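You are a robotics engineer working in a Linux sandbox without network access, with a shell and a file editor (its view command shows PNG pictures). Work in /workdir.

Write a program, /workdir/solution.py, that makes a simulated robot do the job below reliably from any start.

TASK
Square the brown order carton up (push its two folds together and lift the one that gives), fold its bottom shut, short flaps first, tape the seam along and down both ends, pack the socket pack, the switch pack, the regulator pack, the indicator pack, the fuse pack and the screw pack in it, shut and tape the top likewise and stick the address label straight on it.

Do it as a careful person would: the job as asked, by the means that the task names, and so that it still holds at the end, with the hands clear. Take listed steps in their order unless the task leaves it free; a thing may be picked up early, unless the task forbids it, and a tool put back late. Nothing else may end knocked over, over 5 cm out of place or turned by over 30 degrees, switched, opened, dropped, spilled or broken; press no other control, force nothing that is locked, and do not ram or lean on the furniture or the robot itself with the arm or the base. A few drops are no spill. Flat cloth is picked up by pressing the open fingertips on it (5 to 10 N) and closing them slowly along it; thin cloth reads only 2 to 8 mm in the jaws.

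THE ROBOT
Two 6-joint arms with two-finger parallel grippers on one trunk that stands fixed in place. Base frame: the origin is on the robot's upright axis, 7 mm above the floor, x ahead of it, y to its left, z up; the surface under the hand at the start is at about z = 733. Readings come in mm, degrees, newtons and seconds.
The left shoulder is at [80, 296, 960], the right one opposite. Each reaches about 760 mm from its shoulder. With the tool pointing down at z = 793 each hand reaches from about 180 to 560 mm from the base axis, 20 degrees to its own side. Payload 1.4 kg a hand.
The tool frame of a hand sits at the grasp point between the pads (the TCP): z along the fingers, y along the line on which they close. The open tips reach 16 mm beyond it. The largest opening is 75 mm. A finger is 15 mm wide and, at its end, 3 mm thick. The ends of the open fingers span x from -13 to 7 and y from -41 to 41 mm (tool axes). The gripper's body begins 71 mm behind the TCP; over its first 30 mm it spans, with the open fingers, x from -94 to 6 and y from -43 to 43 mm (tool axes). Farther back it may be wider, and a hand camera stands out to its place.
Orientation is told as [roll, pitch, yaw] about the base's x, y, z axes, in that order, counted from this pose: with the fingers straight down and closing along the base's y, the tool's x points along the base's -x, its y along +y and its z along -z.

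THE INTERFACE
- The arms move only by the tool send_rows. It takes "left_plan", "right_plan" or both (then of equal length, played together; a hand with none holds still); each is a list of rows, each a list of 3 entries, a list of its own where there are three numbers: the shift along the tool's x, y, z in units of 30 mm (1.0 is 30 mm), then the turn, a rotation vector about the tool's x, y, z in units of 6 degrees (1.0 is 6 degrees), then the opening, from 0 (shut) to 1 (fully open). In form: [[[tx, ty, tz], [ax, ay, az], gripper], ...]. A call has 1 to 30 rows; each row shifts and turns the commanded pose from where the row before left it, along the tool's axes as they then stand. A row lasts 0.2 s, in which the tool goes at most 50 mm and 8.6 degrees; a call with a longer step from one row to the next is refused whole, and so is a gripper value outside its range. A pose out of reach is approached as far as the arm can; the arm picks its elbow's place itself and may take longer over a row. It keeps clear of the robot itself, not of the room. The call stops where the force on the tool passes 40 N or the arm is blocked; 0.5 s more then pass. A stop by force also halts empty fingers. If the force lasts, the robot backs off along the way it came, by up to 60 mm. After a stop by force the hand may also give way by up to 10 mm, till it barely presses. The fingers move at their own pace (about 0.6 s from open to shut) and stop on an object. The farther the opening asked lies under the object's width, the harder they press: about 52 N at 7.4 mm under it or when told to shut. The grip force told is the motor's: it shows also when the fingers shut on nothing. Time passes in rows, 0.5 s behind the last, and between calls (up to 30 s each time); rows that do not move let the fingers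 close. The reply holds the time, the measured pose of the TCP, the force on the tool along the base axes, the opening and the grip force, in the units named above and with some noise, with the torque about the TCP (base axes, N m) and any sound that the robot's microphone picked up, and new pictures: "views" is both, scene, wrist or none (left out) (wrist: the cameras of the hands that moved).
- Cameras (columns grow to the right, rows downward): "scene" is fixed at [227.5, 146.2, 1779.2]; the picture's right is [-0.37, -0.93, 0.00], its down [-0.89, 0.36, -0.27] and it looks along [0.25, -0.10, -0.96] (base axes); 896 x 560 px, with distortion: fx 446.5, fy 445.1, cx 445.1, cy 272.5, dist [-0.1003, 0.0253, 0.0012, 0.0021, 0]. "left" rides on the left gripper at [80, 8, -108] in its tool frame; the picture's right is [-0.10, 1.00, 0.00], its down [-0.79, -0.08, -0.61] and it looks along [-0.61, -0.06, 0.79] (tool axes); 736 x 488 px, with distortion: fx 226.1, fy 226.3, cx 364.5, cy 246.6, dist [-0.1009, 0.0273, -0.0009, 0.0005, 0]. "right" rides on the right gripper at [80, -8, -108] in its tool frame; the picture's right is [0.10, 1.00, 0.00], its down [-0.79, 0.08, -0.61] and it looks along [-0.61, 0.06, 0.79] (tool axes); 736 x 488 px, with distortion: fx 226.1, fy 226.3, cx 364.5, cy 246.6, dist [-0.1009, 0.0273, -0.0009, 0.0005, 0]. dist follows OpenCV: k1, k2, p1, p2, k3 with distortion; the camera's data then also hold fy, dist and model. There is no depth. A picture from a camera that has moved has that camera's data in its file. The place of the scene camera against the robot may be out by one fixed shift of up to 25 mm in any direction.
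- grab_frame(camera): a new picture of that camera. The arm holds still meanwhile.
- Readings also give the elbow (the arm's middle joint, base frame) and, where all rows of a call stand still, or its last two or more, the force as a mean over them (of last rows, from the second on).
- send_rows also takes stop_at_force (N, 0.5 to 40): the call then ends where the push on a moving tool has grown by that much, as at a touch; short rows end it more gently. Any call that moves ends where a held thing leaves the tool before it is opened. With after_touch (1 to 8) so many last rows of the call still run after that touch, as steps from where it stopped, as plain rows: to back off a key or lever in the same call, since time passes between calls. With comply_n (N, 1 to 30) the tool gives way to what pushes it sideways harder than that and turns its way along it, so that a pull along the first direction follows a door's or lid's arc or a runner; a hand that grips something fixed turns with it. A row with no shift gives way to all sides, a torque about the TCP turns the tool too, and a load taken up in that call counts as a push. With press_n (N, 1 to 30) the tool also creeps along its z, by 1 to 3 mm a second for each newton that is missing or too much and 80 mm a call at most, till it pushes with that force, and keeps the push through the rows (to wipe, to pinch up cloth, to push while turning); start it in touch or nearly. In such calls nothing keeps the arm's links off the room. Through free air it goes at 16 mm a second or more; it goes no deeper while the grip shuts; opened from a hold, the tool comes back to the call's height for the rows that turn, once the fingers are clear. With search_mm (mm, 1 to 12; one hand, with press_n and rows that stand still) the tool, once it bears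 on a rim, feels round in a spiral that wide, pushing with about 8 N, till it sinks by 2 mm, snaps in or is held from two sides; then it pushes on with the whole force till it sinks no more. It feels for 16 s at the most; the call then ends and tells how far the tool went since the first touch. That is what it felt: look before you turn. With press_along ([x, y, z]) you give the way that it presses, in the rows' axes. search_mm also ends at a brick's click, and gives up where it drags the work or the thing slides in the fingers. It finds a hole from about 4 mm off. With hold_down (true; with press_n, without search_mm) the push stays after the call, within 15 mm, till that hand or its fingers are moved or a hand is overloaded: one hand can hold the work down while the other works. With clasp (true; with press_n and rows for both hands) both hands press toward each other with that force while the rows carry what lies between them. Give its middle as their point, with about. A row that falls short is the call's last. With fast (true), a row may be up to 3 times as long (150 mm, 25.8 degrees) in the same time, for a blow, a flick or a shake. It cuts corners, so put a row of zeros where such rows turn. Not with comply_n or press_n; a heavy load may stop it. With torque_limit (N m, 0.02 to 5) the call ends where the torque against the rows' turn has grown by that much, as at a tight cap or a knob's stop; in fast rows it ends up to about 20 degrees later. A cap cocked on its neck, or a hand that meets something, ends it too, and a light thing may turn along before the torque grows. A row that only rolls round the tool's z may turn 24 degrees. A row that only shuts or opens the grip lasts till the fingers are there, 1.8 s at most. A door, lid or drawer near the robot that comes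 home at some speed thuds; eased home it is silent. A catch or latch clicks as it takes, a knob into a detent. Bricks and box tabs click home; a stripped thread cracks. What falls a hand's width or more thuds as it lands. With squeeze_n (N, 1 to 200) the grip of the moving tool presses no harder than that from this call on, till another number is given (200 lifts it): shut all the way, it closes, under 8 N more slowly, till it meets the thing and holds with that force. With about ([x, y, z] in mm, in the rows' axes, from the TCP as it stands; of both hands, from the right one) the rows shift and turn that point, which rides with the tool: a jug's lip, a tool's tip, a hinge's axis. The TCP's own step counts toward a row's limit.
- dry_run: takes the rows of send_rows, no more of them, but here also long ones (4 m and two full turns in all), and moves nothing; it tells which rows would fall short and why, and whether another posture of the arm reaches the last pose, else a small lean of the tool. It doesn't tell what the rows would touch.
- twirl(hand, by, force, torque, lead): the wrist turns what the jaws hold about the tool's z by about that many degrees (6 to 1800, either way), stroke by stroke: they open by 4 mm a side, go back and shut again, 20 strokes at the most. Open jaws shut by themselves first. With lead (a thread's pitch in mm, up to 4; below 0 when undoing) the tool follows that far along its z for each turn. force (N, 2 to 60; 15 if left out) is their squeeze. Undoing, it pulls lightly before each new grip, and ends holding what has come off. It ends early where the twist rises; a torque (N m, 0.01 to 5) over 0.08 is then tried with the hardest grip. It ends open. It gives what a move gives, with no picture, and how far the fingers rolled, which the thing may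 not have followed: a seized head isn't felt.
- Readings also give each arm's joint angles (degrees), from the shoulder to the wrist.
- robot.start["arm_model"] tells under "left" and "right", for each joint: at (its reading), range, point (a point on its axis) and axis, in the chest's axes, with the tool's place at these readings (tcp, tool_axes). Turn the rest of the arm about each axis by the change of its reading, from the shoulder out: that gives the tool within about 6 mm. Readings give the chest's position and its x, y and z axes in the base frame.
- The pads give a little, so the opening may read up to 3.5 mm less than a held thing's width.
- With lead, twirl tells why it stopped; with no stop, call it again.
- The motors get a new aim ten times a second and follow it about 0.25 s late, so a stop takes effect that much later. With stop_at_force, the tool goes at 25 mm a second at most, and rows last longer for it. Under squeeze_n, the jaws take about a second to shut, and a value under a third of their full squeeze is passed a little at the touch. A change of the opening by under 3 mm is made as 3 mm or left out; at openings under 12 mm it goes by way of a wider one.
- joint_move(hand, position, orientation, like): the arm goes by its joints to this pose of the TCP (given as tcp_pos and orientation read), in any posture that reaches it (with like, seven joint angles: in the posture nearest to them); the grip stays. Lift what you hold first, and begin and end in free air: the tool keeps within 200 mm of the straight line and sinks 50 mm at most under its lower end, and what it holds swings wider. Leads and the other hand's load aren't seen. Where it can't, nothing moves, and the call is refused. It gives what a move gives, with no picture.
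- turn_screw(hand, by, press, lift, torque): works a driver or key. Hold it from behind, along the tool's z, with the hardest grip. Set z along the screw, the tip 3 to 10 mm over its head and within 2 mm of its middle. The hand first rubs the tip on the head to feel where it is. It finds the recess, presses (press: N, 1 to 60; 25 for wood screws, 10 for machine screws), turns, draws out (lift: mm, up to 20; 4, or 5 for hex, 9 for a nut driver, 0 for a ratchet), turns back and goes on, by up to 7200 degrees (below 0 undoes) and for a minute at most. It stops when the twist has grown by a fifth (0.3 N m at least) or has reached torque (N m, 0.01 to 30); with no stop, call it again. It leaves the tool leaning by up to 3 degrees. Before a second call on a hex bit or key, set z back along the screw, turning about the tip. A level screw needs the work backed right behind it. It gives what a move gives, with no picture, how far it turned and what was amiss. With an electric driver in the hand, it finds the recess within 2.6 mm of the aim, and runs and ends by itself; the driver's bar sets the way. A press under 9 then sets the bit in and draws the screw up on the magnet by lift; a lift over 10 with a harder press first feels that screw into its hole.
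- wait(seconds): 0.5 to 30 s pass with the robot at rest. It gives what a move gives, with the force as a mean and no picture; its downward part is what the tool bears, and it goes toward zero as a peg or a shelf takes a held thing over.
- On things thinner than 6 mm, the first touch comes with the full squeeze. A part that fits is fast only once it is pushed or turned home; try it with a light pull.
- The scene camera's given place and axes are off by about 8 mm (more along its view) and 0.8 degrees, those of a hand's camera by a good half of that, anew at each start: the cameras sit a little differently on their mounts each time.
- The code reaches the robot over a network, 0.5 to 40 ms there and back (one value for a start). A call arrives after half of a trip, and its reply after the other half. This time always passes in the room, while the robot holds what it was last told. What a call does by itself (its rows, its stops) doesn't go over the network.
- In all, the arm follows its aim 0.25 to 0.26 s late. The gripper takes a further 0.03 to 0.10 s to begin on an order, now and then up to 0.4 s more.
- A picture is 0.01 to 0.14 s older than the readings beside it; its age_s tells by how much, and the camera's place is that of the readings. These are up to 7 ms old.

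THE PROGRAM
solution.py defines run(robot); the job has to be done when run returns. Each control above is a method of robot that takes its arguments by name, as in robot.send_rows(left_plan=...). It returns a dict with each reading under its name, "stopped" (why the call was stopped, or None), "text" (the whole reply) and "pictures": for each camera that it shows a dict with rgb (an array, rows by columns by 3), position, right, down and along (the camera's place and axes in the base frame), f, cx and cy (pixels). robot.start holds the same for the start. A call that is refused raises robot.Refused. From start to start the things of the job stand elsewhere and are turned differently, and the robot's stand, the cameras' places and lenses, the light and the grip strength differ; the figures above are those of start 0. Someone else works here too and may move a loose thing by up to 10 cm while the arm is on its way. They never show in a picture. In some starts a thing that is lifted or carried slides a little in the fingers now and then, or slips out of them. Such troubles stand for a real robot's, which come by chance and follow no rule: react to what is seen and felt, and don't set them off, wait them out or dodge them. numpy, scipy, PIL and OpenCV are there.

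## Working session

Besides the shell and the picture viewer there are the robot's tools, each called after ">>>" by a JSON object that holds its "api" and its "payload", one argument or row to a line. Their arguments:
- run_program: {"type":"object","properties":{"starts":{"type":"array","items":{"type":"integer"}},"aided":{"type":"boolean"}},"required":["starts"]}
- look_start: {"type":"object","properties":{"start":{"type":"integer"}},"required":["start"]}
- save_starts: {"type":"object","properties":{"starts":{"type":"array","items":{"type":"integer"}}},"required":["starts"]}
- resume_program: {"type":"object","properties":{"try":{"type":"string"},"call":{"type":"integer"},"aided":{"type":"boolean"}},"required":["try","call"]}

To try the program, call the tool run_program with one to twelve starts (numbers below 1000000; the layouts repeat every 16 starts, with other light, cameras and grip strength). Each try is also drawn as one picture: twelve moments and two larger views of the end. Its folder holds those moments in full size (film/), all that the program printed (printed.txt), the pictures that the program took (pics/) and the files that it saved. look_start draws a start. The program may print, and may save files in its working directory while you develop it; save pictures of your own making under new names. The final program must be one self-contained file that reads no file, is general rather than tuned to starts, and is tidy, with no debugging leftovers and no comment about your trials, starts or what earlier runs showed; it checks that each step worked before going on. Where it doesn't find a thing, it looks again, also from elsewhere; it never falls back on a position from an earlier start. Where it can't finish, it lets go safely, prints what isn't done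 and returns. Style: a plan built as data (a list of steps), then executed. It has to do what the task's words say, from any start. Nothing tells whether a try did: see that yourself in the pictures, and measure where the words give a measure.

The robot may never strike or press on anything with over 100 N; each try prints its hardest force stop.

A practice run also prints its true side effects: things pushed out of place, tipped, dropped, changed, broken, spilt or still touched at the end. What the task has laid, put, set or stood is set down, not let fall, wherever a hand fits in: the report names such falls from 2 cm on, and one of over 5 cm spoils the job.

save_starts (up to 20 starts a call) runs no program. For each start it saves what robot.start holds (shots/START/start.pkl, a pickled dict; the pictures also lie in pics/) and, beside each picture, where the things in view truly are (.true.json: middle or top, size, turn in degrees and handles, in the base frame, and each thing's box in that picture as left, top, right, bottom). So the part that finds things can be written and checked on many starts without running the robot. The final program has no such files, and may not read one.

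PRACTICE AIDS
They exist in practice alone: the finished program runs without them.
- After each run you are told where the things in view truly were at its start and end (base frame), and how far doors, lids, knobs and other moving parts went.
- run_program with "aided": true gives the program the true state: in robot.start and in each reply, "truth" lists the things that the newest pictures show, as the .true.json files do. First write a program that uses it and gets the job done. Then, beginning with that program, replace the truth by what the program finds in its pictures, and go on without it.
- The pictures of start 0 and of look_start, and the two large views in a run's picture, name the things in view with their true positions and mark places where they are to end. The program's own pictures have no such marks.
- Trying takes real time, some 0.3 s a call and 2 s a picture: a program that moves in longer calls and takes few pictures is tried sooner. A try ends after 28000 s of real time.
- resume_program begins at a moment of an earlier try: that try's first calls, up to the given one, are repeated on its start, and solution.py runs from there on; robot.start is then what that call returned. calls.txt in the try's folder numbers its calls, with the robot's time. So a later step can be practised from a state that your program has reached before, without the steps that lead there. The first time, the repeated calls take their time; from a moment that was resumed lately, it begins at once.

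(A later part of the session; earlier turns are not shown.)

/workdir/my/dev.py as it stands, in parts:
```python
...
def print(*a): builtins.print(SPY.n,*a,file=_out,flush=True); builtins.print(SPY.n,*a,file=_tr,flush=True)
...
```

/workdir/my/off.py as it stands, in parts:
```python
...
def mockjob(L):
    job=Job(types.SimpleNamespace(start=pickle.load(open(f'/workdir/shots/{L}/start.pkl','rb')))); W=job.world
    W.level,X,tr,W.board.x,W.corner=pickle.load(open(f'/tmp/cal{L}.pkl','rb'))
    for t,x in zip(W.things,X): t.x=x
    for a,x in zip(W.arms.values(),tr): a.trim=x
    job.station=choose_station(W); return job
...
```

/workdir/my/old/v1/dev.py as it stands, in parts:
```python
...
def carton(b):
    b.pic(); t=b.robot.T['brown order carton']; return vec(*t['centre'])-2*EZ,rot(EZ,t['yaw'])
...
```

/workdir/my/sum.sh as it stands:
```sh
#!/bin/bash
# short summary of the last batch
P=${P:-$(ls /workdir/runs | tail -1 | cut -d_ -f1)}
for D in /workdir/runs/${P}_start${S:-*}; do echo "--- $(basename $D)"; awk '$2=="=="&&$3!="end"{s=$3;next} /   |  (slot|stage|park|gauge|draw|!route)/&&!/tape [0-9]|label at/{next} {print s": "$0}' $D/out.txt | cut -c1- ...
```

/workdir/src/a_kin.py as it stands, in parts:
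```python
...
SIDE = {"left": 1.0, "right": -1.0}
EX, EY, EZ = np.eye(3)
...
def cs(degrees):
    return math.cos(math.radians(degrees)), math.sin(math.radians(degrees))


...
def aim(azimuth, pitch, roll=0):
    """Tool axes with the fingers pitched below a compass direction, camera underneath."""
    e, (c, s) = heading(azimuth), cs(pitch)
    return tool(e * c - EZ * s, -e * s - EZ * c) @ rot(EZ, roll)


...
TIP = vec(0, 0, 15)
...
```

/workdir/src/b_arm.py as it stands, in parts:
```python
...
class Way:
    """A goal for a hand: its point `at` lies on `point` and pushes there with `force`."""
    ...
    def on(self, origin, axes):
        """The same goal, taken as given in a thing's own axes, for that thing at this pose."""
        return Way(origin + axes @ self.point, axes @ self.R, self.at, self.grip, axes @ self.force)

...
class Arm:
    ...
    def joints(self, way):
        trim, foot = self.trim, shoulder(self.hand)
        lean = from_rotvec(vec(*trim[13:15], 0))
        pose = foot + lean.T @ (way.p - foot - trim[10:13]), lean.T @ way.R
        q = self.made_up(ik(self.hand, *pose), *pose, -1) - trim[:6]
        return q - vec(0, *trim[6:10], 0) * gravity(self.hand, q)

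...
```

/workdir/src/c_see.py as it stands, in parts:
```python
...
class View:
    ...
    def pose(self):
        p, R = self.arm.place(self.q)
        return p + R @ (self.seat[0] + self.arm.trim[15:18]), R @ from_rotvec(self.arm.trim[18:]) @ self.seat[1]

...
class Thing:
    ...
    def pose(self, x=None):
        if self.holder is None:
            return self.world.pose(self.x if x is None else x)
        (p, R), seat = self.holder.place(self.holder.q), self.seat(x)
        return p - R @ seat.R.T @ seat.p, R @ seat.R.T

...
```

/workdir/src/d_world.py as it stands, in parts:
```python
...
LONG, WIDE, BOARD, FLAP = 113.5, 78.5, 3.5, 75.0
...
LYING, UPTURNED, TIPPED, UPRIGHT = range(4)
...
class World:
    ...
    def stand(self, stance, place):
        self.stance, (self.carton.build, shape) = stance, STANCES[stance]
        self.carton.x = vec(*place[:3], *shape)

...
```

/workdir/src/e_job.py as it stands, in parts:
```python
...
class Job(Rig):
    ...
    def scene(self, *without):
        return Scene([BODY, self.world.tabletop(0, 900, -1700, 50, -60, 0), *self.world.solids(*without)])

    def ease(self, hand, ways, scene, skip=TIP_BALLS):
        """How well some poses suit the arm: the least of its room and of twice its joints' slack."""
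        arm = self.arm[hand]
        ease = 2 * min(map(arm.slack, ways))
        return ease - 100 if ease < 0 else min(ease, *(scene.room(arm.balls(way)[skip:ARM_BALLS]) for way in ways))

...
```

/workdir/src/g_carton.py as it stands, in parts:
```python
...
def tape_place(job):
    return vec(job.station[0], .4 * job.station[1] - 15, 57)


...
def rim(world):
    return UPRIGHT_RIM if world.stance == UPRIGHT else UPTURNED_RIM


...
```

>>> {"api": "run_program", "payload": {
  "starts": [16,17,18,19,20,23],
  "aided": true
}}

```text
start 16: the program ran to its end; ended at 655 s after 269 calls; force stops 0; side effects: none; picture: runs/078_start16/film.png
truly, at the start (base frame, mm): brown order carton middle [371.0, 14.0, 735.0], turned -99.0 degrees; socket pack middle [683.0, 281.0, 755.0], turned 1.0 degrees; brown order carton inside top [325.0, 21.0, 811.0], turned -99.0 degrees; switch pack middle [332.0, 279.0, 755.0], turned -162.0 degrees; regulator pack middle [335.0, 189.0, 754.0], turned -93.0 degrees; indicator pack middle [407.0, 377.0, 747.0], turned -108.0 degrees; fuse pack middle [540.0, 165.0, 749.0], turned 12.0 degrees; screw pack middle [500.0, 303.0, 748.0], turned -99.0 degrees; address label middle [388.0, -503.0, 808.0], turned -93.0 degrees; brown order carton front bottom flap middle [281.0, 28.0, 735.0], turned to 0.0 degrees (shut 90.0, open 0.0); brown order carton left bottom flap middle [290.0, 62.0, 741.0], turned to 0.0 degrees (shut 90.0, open 0.0); brown order carton back bottom flap middle [258.0, -120.0, 744.0], turned to 0.0 degrees (shut 90.0, open 0.0); brown order carton left wall middle [376.0, 48.0, 741.0], turned to 2.0 degrees (shut 90.0, open 0.0); brown order carton back wall middle [348.0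, -134.0, 744.0], turned to 178.0 degrees (shut 90.0, open 0.0); brown order carton front top flap middle [461.0, -1.0, 735.0], turned to 0.0 degrees (shut 90.0, open 0.0); brown order carton left top flap middle [463.0, 35.0, 741.0], turned to 0.0 degrees (shut 90.0, open 0.0)
truly, at the end (base frame, mm): brown order carton middle [229.0, -267.0, 862.0], turned -52.0 degrees; socket pack middle [460.0, 426.0, 755.0], turned 18.0 degrees; brown order carton inside top [289.0, -221.0, 909.0], turned -52.0 degrees; switch pack middle [574.0, 404.0, 755.0], turned -79.0 degrees; regulator pack middle [536.0, 480.0, 754.0], turned 110.0 degrees; indicator pack middle [498.0, 580.0, 747.0], turned 122.0 degrees; fuse pack middle [423.0, 533.0, 749.0], turned 32.0 degrees; screw pack middle [568.0, 296.0, 748.0], turned 179.0 degrees; address label middle [388.0, -503.0, 808.0], turned -93.0 degrees; brown order carton right bottom flap middle [337.0, -280.0, 910.0], turned to 92.4 degrees (shut 90.0, open 0.0); brown order carton back bottom flap middle [351.0, -181.0, 953.0], turned to 5.6 degrees (shut 90.0, open 0.0); brown order carton front bottom flap middle [250.0, -251.0, 942.0], turned to 44.4 degrees (shut 90.0, open 0.0); brown order carton right wall middle [360.0, -312.0, 862.0], turned to 87.6 degrees (shut 90.0, open 0.0); brown order carton back wall middle [354.0, -179.0, 862.0], turned to 92.4 degrees (shut 90.0, open 0.0); brown order carton left bottom flap middle [245.0, -165.0, 912.0], turned to 88.5 degrees (shut 90.0, open 0.0)
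truly, parts that move: brown order carton front bottom flap turns from 90 (shut) to 0 (open) degrees: 0 at the start, 0 to 90.4 on the way, 44.4 at the end; brown order carton left bottom flap turns from 90 (shut) to 0 (open) degrees: 0 at the start, 0 to 151.5 on the way, 88.5 at the end; brown order carton back bottom flap turns from 90 (shut) to 0 (open) degrees: 0 at the start, 0 to 20.9 on the way, 5.6 at the end; brown order carton left wall turns from 90 (shut) to 0 (open) degrees: 2 at the start, 2 to 135 on the way, 87.6 at the end; brown order carton back wall turns from 90 (shut) to 0 (open) degrees: 178 at the start, 45 to 178 on the way, 92.4 at the end; brown order carton front top flap turns from 90 (shut) to 0 (open) degrees: 0 at the start, 0 to 2.9 on the way, 1.7 at the end; brown order carton left top flap turns from 90 (shut) to 0 (open) degrees: 0 at the start, 0 to 0 on the way, -0 at the end; brown order carton back top flap turns from 90 (shut) to 0 (open) degrees: 0 at the start, -0.9 to 0.2 on the way, 0.1 at the end

start 17: the program ran to its end; ended at 688 s after 309 calls; force stops 0; side effects: none; picture: runs/078_start17/film.png
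truly, at the start (base frame, mm): brown order carton middle [482.0, 87.0, 745.0], turned -107.0 degrees; socket pack middle [334.0, 183.0, 765.0], turned -130.0 degrees; brown order carton inside top [437.0, 101.0, 822.0], turned -107.0 degrees; switch pack middle [493.0, 296.0, 765.0], turned -165.0 degrees; regulator pack middle [672.0, 69.0, 764.0], turned 118.0 degrees; indicator pack middle [610.0, 266.0, 757.0], turned -176.0 degrees; fuse pack middle [698.0, 335.0, 759.0], turned 173.0 degrees; screw pack middle [688.0, -26.0, 758.0], turned -125.0 degrees; address label middle [605.0, -518.0, 818.0], turned -98.0 degrees; brown order carton back bottom flap middle [351.0, -29.0, 754.0], turned to 0.0 degrees (shut 90.0, open 0.0); brown order carton back wall middle [438.0, -56.0, 754.0], turned to 178.0 degrees (shut 90.0, open 0.0); brown order carton left bottom flap middle [408.0, 147.0, 751.0], turned to 0.0 degrees (shut 90.0, open 0.0); brown order carton front bottom flap middle [394.0, 114.0, 745.0], turned to 0.0 degrees (shut 90.0, open 0.0); brown order carton back top flap middle [525.0, -83.0, 754.0], turned to 0.0 degrees (shut 90.0, open 0.0); brown order carton left wall middle [492.0, 121.0, 751.0], turned to 2.0 degrees (shut 90.0, open 0.0); red tape gun middle [481.0, -353.0, 772.0], turned 1.0 degrees
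truly, at the end (base frame, mm): brown order carton middle [407.0, -3.0, 872.0], turned -31.0 degrees; socket pack middle [553.0, 429.0, 765.0], turned -165.0 degrees; switch pack middle [526.0, 534.0, 765.0], turned 117.0 degrees; regulator pack middle [364.0, 473.0, 764.0], turned 120.0 degrees; indicator pack middle [425.0, 533.0, 757.0], turned -147.0 degrees; fuse pack middle [462.0, 428.0, 759.0], turned -162.0 degrees; screw pack middle [341.0, 377.0, 758.0], turned -165.0 degrees; address label middle [605.0, -518.0, 818.0], turned -98.0 degrees; brown order carton back bottom flap middle [476.0, 101.0, 950.0], turned to 50.2 degrees (shut 90.0, open 0.0); brown order carton left bottom flap middle [384.0, 98.0, 920.0], turned to 92.3 degrees (shut 90.0, open 0.0); brown order carton back wall middle [491.0, 126.0, 872.0], turned to 92.6 degrees (shut 90.0, open 0.0)
truly, parts that move: brown order carton back bottom flap turns from 90 (shut) to 0 (open) degrees: 0 at the start, 0 to 90.4 on the way, 50.2 at the end; brown order carton back wall turns from 90 (shut) to 0 (open) degrees: 178 at the start, 45 to 178 on the way, 92.6 at the end; brown order carton left bottom flap turns from 90 (shut) to 0 (open) degrees: 0 at the start, 0 to 152.2 on the way, 92.3 at the end; brown order carton front bottom flap turns from 90 (shut) to 0 (open) degrees: 0 at the start, 0 to 18.7 on the way, 3.5 at the end; brown order carton back top flap turns from 90 (shut) to 0 (open) degrees: 0 at the start, 0 to 3.5 on the way, 3.5 at the end; brown order carton left wall turns from 90 (shut) to 0 (open) degrees: 2 at the start, 2 to 135 on the way, 87.4 at the end; brown order carton front top flap turns from 90 (shut) to 0 (open) degrees: 0 at the start, 0 to 0.9 on the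 way, 0.3 at the end; brown order carton right bottom flap turns from 90 (shut) to 0 (open) degrees: -0 at the start, -0 to 152.8 on the way, 92.6 at the end

start 18: the program ran to its end; ended at 584 s after 248 calls; force stops 0; side effects: none; picture: runs/078_start18/film.png
truly, at the start (base frame, mm): brown order carton middle [424.0, 123.0, 752.0], turned -97.0 degrees; socket pack middle [487.0, 476.0, 772.0], turned 13.0 degrees; brown order carton inside top [378.0, 129.0, 828.0], turned -97.0 degrees; switch pack middle [324.0, 330.0, 772.0], turned -52.0 degrees; regulator pack middle [586.0, 477.0, 771.0], turned 158.0 degrees; indicator pack middle [660.0, 334.0, 764.0], turned 102.0 degrees; fuse pack middle [452.0, 341.0, 766.0], turned -84.0 degrees; screw pack middle [613.0, 162.0, 765.0], turned -1.0 degrees; address label middle [439.0, -387.0, 825.0], turned -97.0 degrees; brown order carton back bottom flap middle [316.0, -15.0, 761.0], turned to 0.0 degrees (shut 90.0, open 0.0); brown order carton right bottom flap middle [316.0, -50.0, 754.0], turned to -0.0 degrees (shut 90.0, open 0.0); brown order carton back wall middle [407.0, -26.0, 761.0], turned to 178.0 degrees (shut 90.0, open 0.0); brown order carton front bottom flap middle [334.0, 134.0, 752.0], turned to 0.0 degrees (shut 90.0, open 0.0); brown order carton left bottom flap middle [342.0, 168.0, 758.0], turned to 0.0 degrees (shut 90.0, open 0.0); brown order carton left wall middle [429.0, 158.0, 758.0], turned to 2.0 degrees (shut 90.0, open 0.0); brown order carton back top flap middle [497.0, -37.0, 761.0], turned to 0.0 degrees (shut 90.0, open 0.0)
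truly, at the end (base frame, mm): brown order carton middle [272.0, -233.0, 878.0], turned -23.0 degrees; socket pack middle [487.0, 476.0, 772.0], turned 13.0 degrees; brown order carton inside top [302.0, -162.0, 926.0], turned -23.0 degrees; switch pack middle [324.0, 330.0, 772.0], turned -52.0 degrees; regulator pack middle [578.0, 269.0, 771.0], turned 177.0 degrees; indicator pack middle [424.0, 664.0, 764.0], turned 135.0 degrees; fuse pack middle [484.0, 581.0, 766.0], turned 33.0 degrees; screw pack middle [553.0, 405.0, 765.0], turned 12.0 degrees; address label middle [439.0, -387.0, 825.0], turned -97.0 degrees; brown order carton right bottom flap middle [374.0, -191.0, 927.0], turned to 91.2 degrees (shut 90.0, open 0.0); brown order carton front bottom flap middle [284.0, -205.0, 955.0], turned to 52.3 degrees (shut 90.0, open 0.0); brown order carton right wall middle [408.0, -207.0, 878.0], turned to 87.4 degrees (shut 90.0, open 0.0); brown order carton back bottom flap middle [332.0, -107.0, 968.0], turned to 20.7 degrees (shut 90.0, open 0.0); label feeder middle [464.0, -390.0, 787.0], turned -97.0 degrees
truly, parts that move: brown order carton back bottom flap turns from 90 (shut) to 0 (open) degrees: 0 at the start, 0 to 40.1 on the way, 20.7 at the end; brown order carton right bottom flap turns from 90 (shut) to 0 (open) degrees: -0 at the start, -0 to 150.7 on the way, 91.2 at the end; brown order carton back wall turns from 90 (shut) to 0 (open) degrees: 178 at the start, 45 to 178 on the way, 92.6 at the end; brown order carton front bottom flap turns from 90 (shut) to 0 (open) degrees: 0 at the start, 0 to 90.4 on the way, 52.3 at the end; brown order carton left bottom flap turns from 90 (shut) to 0 (open) degrees: 0 at the start, 0 to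 151.3 on the way, 91.6 at the end; brown order carton left wall turns from 90 (shut) to 0 (open) degrees: 2 at the start, 2 to 135 on the way, 87.4 at the end; brown order carton back top flap turns from 90 (shut) to 0 (open) degrees: 0 at the start, -1.4 to 0 on the way, -1.4 at the end; brown order carton left top flap turns from 90 (shut) to 0 (open) degrees: 0 at the start, 0 to 0 on the way, -0 at the end

start 19: the program ran to its end; ended at 1354 s after 575 calls; force stops 0; side effects: socket pack was let fall 2 cm into its place; picture: runs/078_start19/film.png
truly, at the start (base frame, mm): brown order carton middle [412.0, 3.0, 742.0], turned -114.0 degrees; socket pack middle [319.0, 279.0, 762.0], turned 144.0 degrees; brown order carton inside top [369.0, 22.0, 818.0], turned -114.0 degrees; switch pack middle [273.0, 141.0, 762.0], turned 161.0 degrees; regulator pack middle [410.0, 267.0, 761.0], turned -109.0 degrees; indicator pack middle [453.0, 406.0, 754.0], turned -92.0 degrees; fuse pack middle [268.0, 378.0, 756.0], turned 94.0 degrees; screw pack middle [555.0, 176.0, 755.0], turned -34.0 degrees; address label middle [387.0, -479.0, 815.0], turned -94.0 degrees; brown order carton back bottom flap middle [268.0, -97.0, 751.0], turned to 0.0 degrees (shut 90.0, open 0.0); brown order carton back wall middle [351.0, -134.0, 751.0], turned to 178.0 degrees (shut 90.0, open 0.0); brown order carton front bottom flap middle [329.0, 40.0, 742.0], turned to 0.0 degrees (shut 90.0, open 0.0); brown order carton left bottom flap middle [346.0, 70.0, 748.0], turned to 0.0 degrees (shut 90.0, open 0.0); brown order carton left wall middle [426.0, 35.0, 748.0], turned to 2.0 degrees (shut 90.0, open 0.0); brown order carton back top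 flap middle [435.0, -171.0, 751.0], turned to 0.0 degrees (shut 90.0, open 0.0); brown order carton front top flap middle [496.0, -34.0, 742.0], turned to 0.0 degrees (shut 90.0, open 0.0)
truly, at the end (base frame, mm): brown order carton middle [491.0, -4.0, 795.0], turned -94.0 degrees; address label middle [439.0, 3.0, 850.0], turned -5.0 degrees; label feeder middle [413.0, -481.0, 777.0], turned -94.0 degrees; red tape gun middle [502.0, -340.0, 769.0], turned -1.0 degrees; brown order carton right top flap middle [407.0, -74.0, 844.0], turned to 90.0 degrees (shut 90.0, open 0.0); brown order carton left top flap middle [420.0, 73.0, 844.0], turned to 90.0 degrees (shut 90.0, open 0.0); brown order carton right wall middle [405.0, -112.0, 795.0], turned to 88.2 degrees (shut 90.0, open 0.0); brown order carton left wall middle [422.0, 111.0, 795.0], turned to 88.2 degrees (shut 90.0, open 0.0); brown order carton back top flap middle [375.0, 0.0, 848.0], turned to 90.2 degrees (shut 90.0, open 0.0); brown order carton front top flap middle [452.0, -1.0, 848.0], turned to 90.3 degrees (shut 90.0, open 0.0); brown order carton back wall middle [337.0, 3.0, 795.0], turned to 91.8 degrees (shut 90.0, open 0.0)
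truly, parts that move: brown order carton back bottom flap turns from 90 (shut) to 0 (open) degrees: 0 at the start, 0 to 90.4 on the way, 90.2 at the end; brown order carton back wall turns from 90 (shut) to 0 (open) degrees: 178 at the start, 45 to 178 on the way, 91.8 at the end; brown order carton front bottom flap turns from 90 (shut) to 0 (open) degrees: 0 at the start, 0 to 90.4 on the way, 90.2 at the end; brown order carton left bottom flap turns from 90 (shut) to 0 (open) degrees: 0 at the start, 0 to 150.6 on the way, 89.7 at the end; brown order carton left wall turns from 90 (shut) to 0 (open) degrees: 2 at the start, 2 to 135 on the way, 88.2 at the end; brown order carton back top flap turns from 90 (shut) to 0 (open) degrees: 0 at the start, 0 to 90.3 on the way, 90.2 at the end; brown order carton front top flap turns from 90 (shut) to 0 (open) degrees: 0 at the start, 0 to 90.3 on the way, 90.3 at the end; brown order carton left top flap turns from 90 (shut) to 0 (open) degrees: 0 at the start, -7.3 to 133.3 on the way, 90 at the end

start 20: the program ran to its end; ended at 1205 s after 508 calls; force stops 0; side effects: socket pack was let fall 2 cm into its place; picture: runs/078_start20/film.png
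truly, at the start (base frame, mm): socket pack middle [414.0, 599.0, 770.0], turned -114.0 degrees; brown order carton inside top [517.0, 253.0, 827.0], turned -163.0 degrees; switch pack middle [410.0, 461.0, 770.0], turned -144.0 degrees; regulator pack middle [407.0, 361.0, 769.0], turned -30.0 degrees; indicator pack middle [584.0, 443.0, 762.0], turned -123.0 degrees; fuse pack middle [288.0, 394.0, 764.0], turned 74.0 degrees; screw pack middle [615.0, 565.0, 763.0], turned 155.0 degrees; address label middle [543.0, -354.0, 823.0], turned -100.0 degrees; brown order carton right top flap middle [378.0, 71.0, 753.0], turned to -0.0 degrees (shut 90.0, open 0.0); brown order carton back top flap middle [413.0, 77.0, 759.0], turned to 0.0 degrees (shut 90.0, open 0.0); brown order carton right wall middle [353.0, 155.0, 753.0], turned to 2.0 degrees (shut 90.0, open 0.0); brown order carton back wall middle [386.0, 165.0, 759.0], turned to 178.0 degrees (shut 90.0, open 0.0); brown order carton right bottom flap middle [328.0, 239.0, 753.0], turned to -0.0 degrees (shut 90.0, open 0.0); brown order carton back bottom flap middle [360.0, 253.0, 759.0], turned to 0.0 degrees (shut 90.0, open 0.0); brown order carton front top flap middle [556.0, 120.0, 750.0], turned to 0.0 degrees (shut 90.0, open 0.0); red tape gun middle [517.0, -149.0, 777.0], turned 3.0 degrees
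truly, at the end (base frame, mm): brown order carton middle [493.0, 72.0, 803.0], turned -52.0 degrees; indicator pack middle [440.0, -48.0, 769.0], turned -159.0 degrees; address label middle [543.0, -354.0, 823.0], turned -100.0 degrees; brown order carton left wall middle [364.0, 111.0, 803.0], turned to 88.8 degrees (shut 90.0, open 0.0); brown order carton left top flap middle [388.0, 82.0, 852.0], turned to 90.0 degrees (shut 90.0, open 0.0); brown order carton right top flap middle [478.0, -35.0, 851.0], turned to 91.4 degrees (shut 90.0, open 0.0); brown order carton back top flap middle [404.0, -2.0, 856.0], turned to 90.3 degrees (shut 90.0, open 0.0); brown order carton front top flap middle [463.0, 49.0, 856.0], turned to 90.2 degrees (shut 90.0, open 0.0); brown order carton back wall middle [374.0, -25.0, 803.0], turned to 91.2 degrees (shut 90.0, open 0.0); brown order carton right wall middle [502.0, -64.0, 803.0], turned to 88.8 degrees (shut 90.0, open 0.0); label feeder middle [568.0, -358.0, 786.0], turned -100.0 degrees; red tape gun middle [360.0, -406.0, 777.0], turned -95.0 degrees
truly, parts that move: brown order carton right top flap turns from 90 (shut) to 0 (open) degrees: -0 at the start, -3.3 to 151.1 on the way, 91.4 at the end; brown order carton back top flap turns from 90 (shut) to 0 (open) degrees: 0 at the start, 0 to 90.4 on the way, 90.3 at the end; brown order carton right wall turns from 90 (shut) to 0 (open) degrees: 2 at the start, 2 to 90.8 on the way, 88.8 at the end; brown order carton back wall turns from 90 (shut) to 0 (open) degrees: 178 at the start, 45 to 178 on the way, 91.2 at the end; brown order carton right bottom flap turns from 90 (shut) to 0 (open) degrees: -0 at the start, -0 to 150.7 on the way, 89.7 at the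 end; brown order carton back bottom flap turns from 90 (shut) to 0 (open) degrees: 0 at the start, 0 to 90.4 on the way, 90 at the end; brown order carton front top flap turns from 90 (shut) to 0 (open) degrees: 0 at the start, 0 to 90.4 on the way, 90.2 at the end; brown order carton front bottom flap turns from 90 (shut) to 0 (open) degrees: 0 at the start, 0 to 90.4 on the way, 90 at the end

start 23: the program ran to its end; ended at 301 s after 143 calls; force stops 0; side effects: none; picture: runs/078_start23/film.png
truly, at the start (base frame, mm): brown order carton middle [314.0, 146.0, 734.0], turned -55.0 degrees; socket pack middle [158.0, 512.0, 754.0], turned -73.0 degrees; brown order carton inside top [276.0, 119.0, 811.0], turned -55.0 degrees; switch pack middle [406.0, 405.0, 754.0], turned -135.0 degrees; regulator pack middle [310.0, 585.0, 753.0], turned 178.0 degrees; indicator pack middle [225.0, 329.0, 746.0], turned -134.0 degrees; fuse pack middle [532.0, 191.0, 748.0], turned 92.0 degrees; screw pack middle [502.0, 482.0, 747.0], turned 4.0 degrees; address label middle [589.0, -313.0, 808.0], turned -112.0 degrees; brown order carton back bottom flap middle [327.0, -29.0, 743.0], turned to 0.0 degrees (shut 90.0, open 0.0); brown order carton front bottom flap middle [240.0, 93.0, 734.0], turned to 0.0 degrees (shut 90.0, open 0.0); brown order carton left bottom flap middle [222.0, 124.0, 741.0], turned to 0.0 degrees (shut 90.0, open 0.0); brown order carton back wall middle [401.0, 24.0, 743.0], turned to 178.0 degrees (shut 90.0, open 0.0); brown order carton left wall middle [294.0, 175.0, 741.0], turned to 2.0 degrees (shut 90.0, open 0.0); brown order carton back top flap middle [475.0, 77.0, 743.0], turned to 0.0 degrees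 (shut 90.0, open 0.0); brown order carton front top flap middle [389.0, 199.0, 734.0], turned to 0.0 degrees (shut 90.0, open 0.0)
truly, at the end (base frame, mm): brown order carton middle [427.0, 68.0, 734.0], turned -89.0 degrees; socket pack middle [158.0, 512.0, 754.0], turned -73.0 degrees; brown order carton inside top [380.0, 67.0, 811.0], turned -89.0 degrees; switch pack middle [499.0, 583.0, 754.0], turned -57.0 degrees; regulator pack middle [310.0, 585.0, 753.0], turned 178.0 degrees; indicator pack middle [345.0, 723.0, 746.0], turned 146.0 degrees; fuse pack middle [422.0, 656.0, 748.0], turned -136.0 degrees; screw pack middle [502.0, 482.0, 747.0], turned 4.0 degrees; address label middle [589.0, -313.0, 808.0], turned -112.0 degrees
truly, parts that move: brown order carton back bottom flap turns from 90 (shut) to 0 (open) degrees: 0 at the start, 0 to 0 on the way, 0 at the end; brown order carton front bottom flap turns from 90 (shut) to 0 (open) degrees: 0 at the start, 0 to 0 on the way, 0 at the end; brown order carton left bottom flap turns from 90 (shut) to 0 (open) degrees: 0 at the start, 0 to 0 on the way, 0 at the end; brown order carton back wall turns from 90 (shut) to 0 (open) degrees: 178 at the start, 178 to 178 on the way, 178 at the end; brown order carton left wall turns from 90 (shut) to 0 (open) degrees: 2 at the start, 2 to 2 on the way, 2 at the end; brown order carton back top flap turns from 90 (shut) to 0 (open) degrees: 0 at the start, 0 to 0 on the way, 0 at the end; brown order carton front top flap turns from 90 (shut) to 0 (open) degrees: 0 at the start, 0 to 0 on the way, 0 at the end; brown order carton left top flap turns from 90 (shut) to 0 (open) degrees: 0 at the start, 0 to 0 on the way, 0 at the end
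```

```bash
cd /workdir/my; ./sum.sh
```

```text
--- 078_start16
2: 75 move the packs aside: stopped in row 5 (left hand): the held thing left the tool; the commanded pose is now the measured one
10: 207 fold the long bottom flaps: a flap sprang back
10: 233 fold the long bottom flaps: a flap sprang back
10: 259 fold the long bottom flaps: a flap sprang back
10: 269 FAILED
10: 269 == end t654 real 569
--- 078_start17
2: 46 move the packs aside: stopped in row 5 (left hand): the held thing left the tool; the commanded pose is now the measured one
4: 154 bring the packs within reach: the screw pack is out of reach
10: 277 fold the long bottom flaps: a flap sprang back
10: 288 fold the long bottom flaps: the left hand is held up
10: 299 fold the long bottom flaps: the left hand is held up
10: 309 FAILED
10: 309 == end t687 real 560
--- 078_start18
10: 169 fold the long bottom flaps: a flap sprang back
10: 197 fold the long bottom flaps: a flap sprang back
10: 238 fold the long bottom flaps: a flap sprang back
10: 248 FAILED
10: 248 == end t584 real 523
--- 078_start19
2: 74 move the packs aside: the screw pack lies elsewhere now
11: 246    tape 18 True
23: 416 turn the carton for the top seam: the carton does not go to its place
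25: 518    tape 18 True
29: 575 == end t1354 real 1270
--- 078_start20
11: 219    tape 18 True
23: 388 turn the carton for the top seam: the carton does not go to its place
25: 489    tape 16 True
26: 503 set the carton for the label: a pose was out of reach
26: 504 letting go: a pose was out of reach
26: 505 set the carton for the label: a pose was out of reach
26: 506 letting go: a pose was out of reach
26: 507 set the carton for the label: a pose was out of reach
26: 508 letting go: a pose was out of reach
26: 508 FAILED
26: 508 == end t1205 real 1115
--- 078_start23
3: 67 slide the flat carton to the middle: a pose was out of reach
3: 69 letting go: a pose was out of reach
5: 94 square the carton up: a finger slid off the carton's fold
5: 111 square the carton up: a finger slid off the carton's fold
5: 133 square the carton up: a finger slid off the carton's fold
5: 143 FAILED
5: 143 == end t300 real 281
```

```bash
cd /workdir/runs; for s in 16 17 18; do echo $s; awk '/== 9 /{f=1} f' 078_start$s/trace.txt | cut -c1-110 | sed 's/  */ /g' | head -17 | grep -v route; done
```

```text
16
178 == 9 turn the carton for the bottom seam t395 real 373
182 see carton [432 -1 28 87 90 90 0 -0] d [6 -1 -2] 0.67 err [3 -3 -1] lw89 lb92 rb93
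186 see carton [426 -5 62 87 90 90 0 -0] d [1 6 3] 0.63 err [4 -0 1] lw87 lb92 rb93
190 see carton [427 -10 55 87 90 90 0 -0] d [2 1 1] 0.61 err [5 -1 2] lw87 lb92 rb93
190 == 10 fold the long bottom flaps t442 real 406
193 fold 10.0 10.0 5.0 5.0 -3.5 -2.0 lw87 bb12 lb92 rb93 fb13
194 fold 22.0 22.0 4.5 4.7 7.7 0.7 lw87 bb13 lb92 rb93 fb21
195 fold 22.0 34.0 5.6 4.8 6.3 -0.9 lw87 bb14 lb92 rb93 fb33
196 fold 34.0 46.0 6.6 4.7 7.8 0.6 lw87 bb20 lb92 rb93 fb48
197 fold 34.0 58.0 7.7 4.8 2.1 -1.7 lw87 bb21 lb92 rb93 fb66
198 fold 46.0 70.0 8.1 4.5 -9.9 -10.5 lw87 bb12 lb92 rb93 fb90
199 fold 58.0 82.0 6.6 2.9 -29.5 -10.4 bb6 lb92 rb93 fb48
200 fold 70.0 88.0 2.1 1.4 -15.9 -2.7 bb6 lb92 rb93 fb45
201 fold 82.0 88.0 0.0 0.9 -7.6 -3.3 bb6 lb92 rb93 fb45
202 fold 88.0 88.0 0.0 0.5 -5.0 -2.9 bb6 lb92 rb93 fb45
203 held [0 0] [146 177] lw87 lb92 rb93 fb47 ft3
17
248 == 9 turn the carton for the bottom seam t537 real 453
252 see carton [433 -6 27 87 90 90 0 -0] d [8 -3 -3] 0.71 err [1 -3 0] lw89 lb92 rb93
256 see carton [419 -11 55 83 90 90 0 -0] d [-6 -0 -5] 0.62 err [10 -6 -0] lw87 lb92 rb93
256 == 10 fold the long bottom flaps t570 real 474
259 fold 10.0 10.0 5.0 5.0 -5.5 0.0 lw87 bb13 lb92 rb93 fb11
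260 fold 22.0 22.0 4.2 5.0 8.0 8.3 lw87 bb13 lb92 rb93 fb15
261 fold 22.0 22.0 5.4 6.3 5.7 8.0 lw87 bb15 lb92 rb93 fb16
262 fold 34.0 22.0 6.2 7.4 3.1 6.6 lw87 bb29 lb92 rb93 fb17
263 fold 46.0 34.0 6.7 8.4 8.9 14.5 lw87 bb39 lb92 rb93 fb19
264 fold 46.0 34.0 8.0 10.6 6.5 14.0 lw87 bb43 lb92 rb93 fb18
265 fold 58.0 34.0 9.0 11.0 0.6 18.6 lw87 bb63 lb92 rb93 fb15
266 fold 70.0 34.0 9.1 11.0 -3.0 18.4 lw87 bb80 lb92 rb93 fb13
267 fold 82.0 34.0 8.6 11.0 -6.9 -6.1 lw87 bb90 lb92 rb93 fb8
268 fold 88.0 46.0 7.6 10.1 -6.3 -34.9 lw87 bb90 lb92 rb93 fb7
269 fold 88.0 58.0 6.7 4.8 -8.7 -30.5 lw87 bb90 lb92 rb93 fb7
270 fold 88.0 70.0 5.4 0.3 -19.5 -4.8 lw87 bb88 lb92 rb93 fb6
271 fold 88.0 82.0 2.4 0.0 -18.1 -4.4 lw87 bb83 lb92 rb93 fb6
18
143 == 9 turn the carton for the bottom seam t325 real 320
147 see carton [431 -2 27 87 90 90 0 -0] d [7 -1 -3] 0.69 err [1 -2 0] lw89 lb92 rb92
151 see carton [425 -9 61 88 90 90 0 -0] d [-0 2 1] 0.70 err [4 -2 1] lw88 lb92 rb92
151 == 10 fold the long bottom flaps t359 real 342
154 fold 10.0 10.0 5.0 5.0 -2.9 -0.9 lw88 bb11 lb92 rb92 fb11
155 fold 22.0 22.0 4.6 4.9 7.5 5.3 lw88 bb13 lb92 rb92 fb17
156 fold 22.0 34.0 5.7 5.7 5.6 4.2 lw88 bb15 lb92 rb92 fb29
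157 fold 34.0 46.0 6.5 6.3 3.8 4.3 lw88 bb27 lb92 rb92 fb40
158 fold 46.0 58.0 7.1 6.9 7.0 -1.5 lw88 bb35 lb92 rb92 fb60
159 fold 46.0 70.0 8.1 6.7 3.5 -7.6 lw88 bb36 lb92 rb92 fb81
160 fold 58.0 82.0 8.7 5.6 -0.7 -6.5 lw88 bb38 lb92 rb92 fb90
161 fold 70.0 88.0 8.6 4.6 4.1 -3.6 lw88 bb38 lb92 rb92 fb87
162 fold 70.0 88.0 9.2 4.0 -29.0 -5.8 lw88 bb18 lb92 rb91 fb70
163 fold 82.0 88.0 4.8 3.2 -26.7 -6.1 lw88 bb18 lb92 rb91 fb69
164 fold 88.0 88.0 0.8 2.2 -18.3 -4.7 lw88 bb18 lb92 rb91 fb67
165 held [1 2] [149 129] bb12 lb92 rb91 fb84
```

```bash
cd /workdir/my; cat > s5.py <<'E'
from off import *
for L in (1,11,7):
  job=mockjob(L); W=job.world
  for st in (UPTURNED,UPRIGHT):
    W.stand(st,tape_place(job)); origin,axes=W.carton.pose(); sc=job.scene(*W.things)
    for hand,azs in (('left',(-115,-105,-95,-85,-75)),('right',(35,45,55,65,75,85))):
      def way(fold,az,tw,push=6,off=0):
        (c, s), outward = cs(fold), SIDE[hand] * EX; normal=outward*c+EZ*s
        point = outward * (WIDE - BOARD / 2) + (rim(W)+BOARD) * EZ + 58 * (EZ * c - outward * s) + (5 + off) * normal
        return Way(point, aim(az-57,13,tw), TIP, 0, -push * normal).on(origin, axes)
      print(L,st,hand,[(az,round(job.ease(hand,[way(0,az,0,0,28)]+[way(f,az,0) for f in(0,45)],sc)),round(job.ease(hand,[way(90,az,0,12)],sc))) for az in azs],job.arm[hand].joints(way(0,azs[2],0)))
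E
python3 s5.py; cd ../runs;  for s in 16 17; do grep -B7 -A1 -m1 "held thing" 078_start$s/trace.txt | cut -c1-140; done; for s in 19 20; do awk '/== 15 /{f=1} /== 16/{f=0} /== 22 /{f=1} /== 24/{f=0} f' 078_start$s/trace.txt | cut -c1-110 | sed 's/  */ /g' | grep -vE "route| fold [0-9]" | head -18; done
```

```text
1 1 left [(-115, -216, -145), (-105, -180, 17), (-95, 11, 27), (-85, 22, 46), (-75, 40, 65)] [10 34 80 47 13 -68]
1 1 right [(35, 34, 43), (45, 36, 44), (55, 41, 48), (65, 50, 57), (75, 45, 66), (85, 26, 45)] [22 -19 151 -31 60 -9]
1 3 left [(-115, -202, -118), (-105, -144, 17), (-95, 11, 27), (-85, 22, 46), (-75, 40, 47)] [10 39 89 33 13 -68]
1 3 right [(35, 11, 20), (45, 13, 20), (55, 19, 26), (65, 30, 37), (75, 45, 47), (85, 26, 45)] [22 -3 161 -58 60 -9]
11 1 left [(-115, -212, -164), (-105, -176, 17), (-95, 13, 27), (-85, 24, 45), (-75, 42, 64)] [10 39 71 48 15 -71]
11 1 right [(35, 47, 62), (45, 50, 64), (55, 57, 67), (65, 66, 66), (75, 43, 63), (85, 25, 41)] [19 -7 142 -30 56 -9]
11 3 left [(-115, -198, -148), (-105, -161, 17), (-95, 13, 27), (-85, 24, 45), (-75, 42, 47)] [10 42 81 34 15 -71]
11 3 right [(35, 28, 39), (45, 32, 40), (55, 39, 47), (65, 51, 47), (75, 43, 47), (85, 25, 41)] [19 7 150 -52 56 -9]
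7 1 left [(-115, -213, -131), (-105, -175, 15), (-95, 10, 25), (-85, 20, 43), (-75, 38, 65)] [9 32 84 45 12 -68]
7 1 right [(35, 32, 47), (45, 34, 47), (55, 40, 52), (65, 50, 60), (75, 46, 66), (85, 27, 45)] [22 -14 151 -34 59 -6]
7 3 left [(-115, -199, -108), (-105, -133, 15), (-95, 10, 25), (-85, 20, 43), (-75, 38, 47)] [9 38 93 31 12 -68]
7 3 right [(35, 12, 21), (45, 15, 21), (55, 22, 27), (65, 32, 38), (75, 46, 47), (85, 27, 45)] [22 5 159 -60 59 -6]
57    down [2 0 1] held err [3 1 -0]
60   stage indicator pack [405 381 72] [496 583 -57]
62    see indicator [407 380 72] d [2 -1 -0] 0.70 err [2 -0 -0] 
65    took indicator pack miss [-1 0 -2] width 59.1 held err [-2 -2 -2]
67    down [2 1 3] held err [1 2 0]
70   stage screw pack [498 307 81] [568 300 0]
72    see screw [501 306 81] d [2 -1 0] 0.62 err [2 -2 0] 
75   >> ['stopped in row 5 (left hand): the held thing left the tool; the commanded pose is now the measured one']
75 move the packs aside: stopped in row 5 (left hand): the held thing left the tool; the commanded pose is now the measured one
31    see tape [389 -372 1] d [-0 1 -0] 0.49 err [1 -0 0] 
34    took tape gun miss [-0 -0 1] width 21.8 held err [-0 0 3]
37    down [0 -5 3] held err [-1 4 2]
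41    see tape [446 -616 -134] d [1 2 1] 0.38 err [5 -2 1] 
41 == 2 move the packs aside t95 real 127
41   stage socket pack [332 185 50] [539 428 -75]
43    see socket [333 184 51] d [1 -1 0] 0.67 err [-0 -0 1] 
46   >> ['stopped in row 5 (left hand): the held thing left the tool; the commanded pose is now the measured one']
46 move the packs aside: stopped in row 5 (left hand): the held thing left the tool; the commanded pose is now the measured one
280 == 15 pack the socket pack t637 real 583
284 see carton [411 76 -1 92 0 0 0 0] d [1 1 -1] 0.75 err [2 -4 -0] lw87 lb90
286 see socket [585 302 -0] d [2 1 -2] 0.73 err [2 1 -0] 
289 took socket pack miss [-2 1 -4] width 60.8 held err [-0 0 -3]
291 see socket [3 2 1] d [3 2 1] 0.25 held err [2 -0 -1] 
291 see carton [409 74 -3 94 0 0 0 0] d [-2 -2 -2] 0.76 err [0 -6 -2] lw87
291 slot [55, 29, 8, 7, 7] 24 [34 31 113 15 92 -59]
361 == 22 fold the short top flaps t842 real 747
388 held [7 1] [132 148] lw87 lb90 rb90 lt132 rt150
392 see carton [423 13 1 93 90 90 0 0] d [-0 -0 0] 0.72 err [2 -3 0] lw87 rb90 lt84 rt90
392 == 23 turn the carton for the top seam t909 real 821
396 see carton [425 1 28 90 90 90 0 0] d [1 1 -2] 0.71 err [2 -4 -0] lw87 rb90 lt84 rt90
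400 see carton [410 -5 51 90 90 90 0 0] d [-15 6 -8] 0.64 err [6 -2 2] lw87 rb90 lt84 rt90
404 see carton [407 -9 54 91 90 90 0 0] d [-18 2 -11] 0.66 err [4 -1 1] lw87 rb90 lt84 rt90
408 see carton [407 -11 56 91 90 90 0 0] d [-18 0 -11] 0.67 err [5 -1 2] lw87 rb90 lt81 rt90
412 see carton [407 -11 57 91 90 90 0 0] d [-18 -0 -10] 0.66 err [5 -2 2] lw87 rb90 lt81 rt90
416 see carton [412 -13 59 91 90 90 0 0] d [-13 -2 -8] 0.66 err [4 -1 1] lw87 rb90 lt81 rt90
416 turn the carton for the top seam: the carton does not go to its place
253 == 15 pack the socket pack t597 real 548
257 see carton [409 77 -1 92 0 0 0 0] d [-1 2 -1] 0.76 err [2 -2 -0] lw88 lb90
259 see socket [412 600 67] d [2 -0 -1] 0.71 err [2 -1 1] 
262 took socket pack miss [-2 1 0] width 60.7 held err [-1 -5 0]
264 see socket [-2 -0 -0] d [-2 -0 -0] 0.17 held err [-2 -1 0] 
264 see carton [409 75 -3 94 -0 0 0 0] d [-1 -1 -2] 0.75 err [1 -3 -2] lw88
264 slot [50, 32, 7, 7, 7] 22 [34 27 115 14 92 -53]
333 == 22 fold the short top flaps t800 real 711
360 held [7 2] [134 150] lw88 bb90 lb90 rb90 lt133 rt151
364 see carton [422 19 -1 93 90 90 0 -0] d [-0 0 0] 0.71 err [2 -3 0] lw88 rb90 lt81 rt92
364 == 23 turn the carton for the top seam t867 real 790
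368 see carton [422 3 25 91 90 90 0 -0] d [-1 -1 -5] 0.70 err [3 -4 0] lw88 lt81 rt92
372 see carton [407 -4 50 91 90 90 0 -0] d [-18 6 -12] 0.62 err [5 -2 1] lw88 bb90 lt81 rt92
376 see carton [405 -4 55 92 90 90 0 -0] d [-20 6 -12] 0.64 err [4 -1 1] lw88 bb90 lt81 rt92
380 see carton [409 -7 56 91 90 90 0 -0] d [-16 3 -11] 0.64 err [4 0 1] lw88 lt81 rt92
384 see carton [410 -6 56 91 90 90 0 0] d [-15 3 -11] 0.64 err [5 -0 2] lw88 lt81 rt92
388 see carton [409 -6 56 92 90 90 0 0] d [-16 3 -11] 0.66 err [4 -1 1] lw88 bb90 lt81 rt92
388 turn the carton for the top seam: the carton does not go to its place
```

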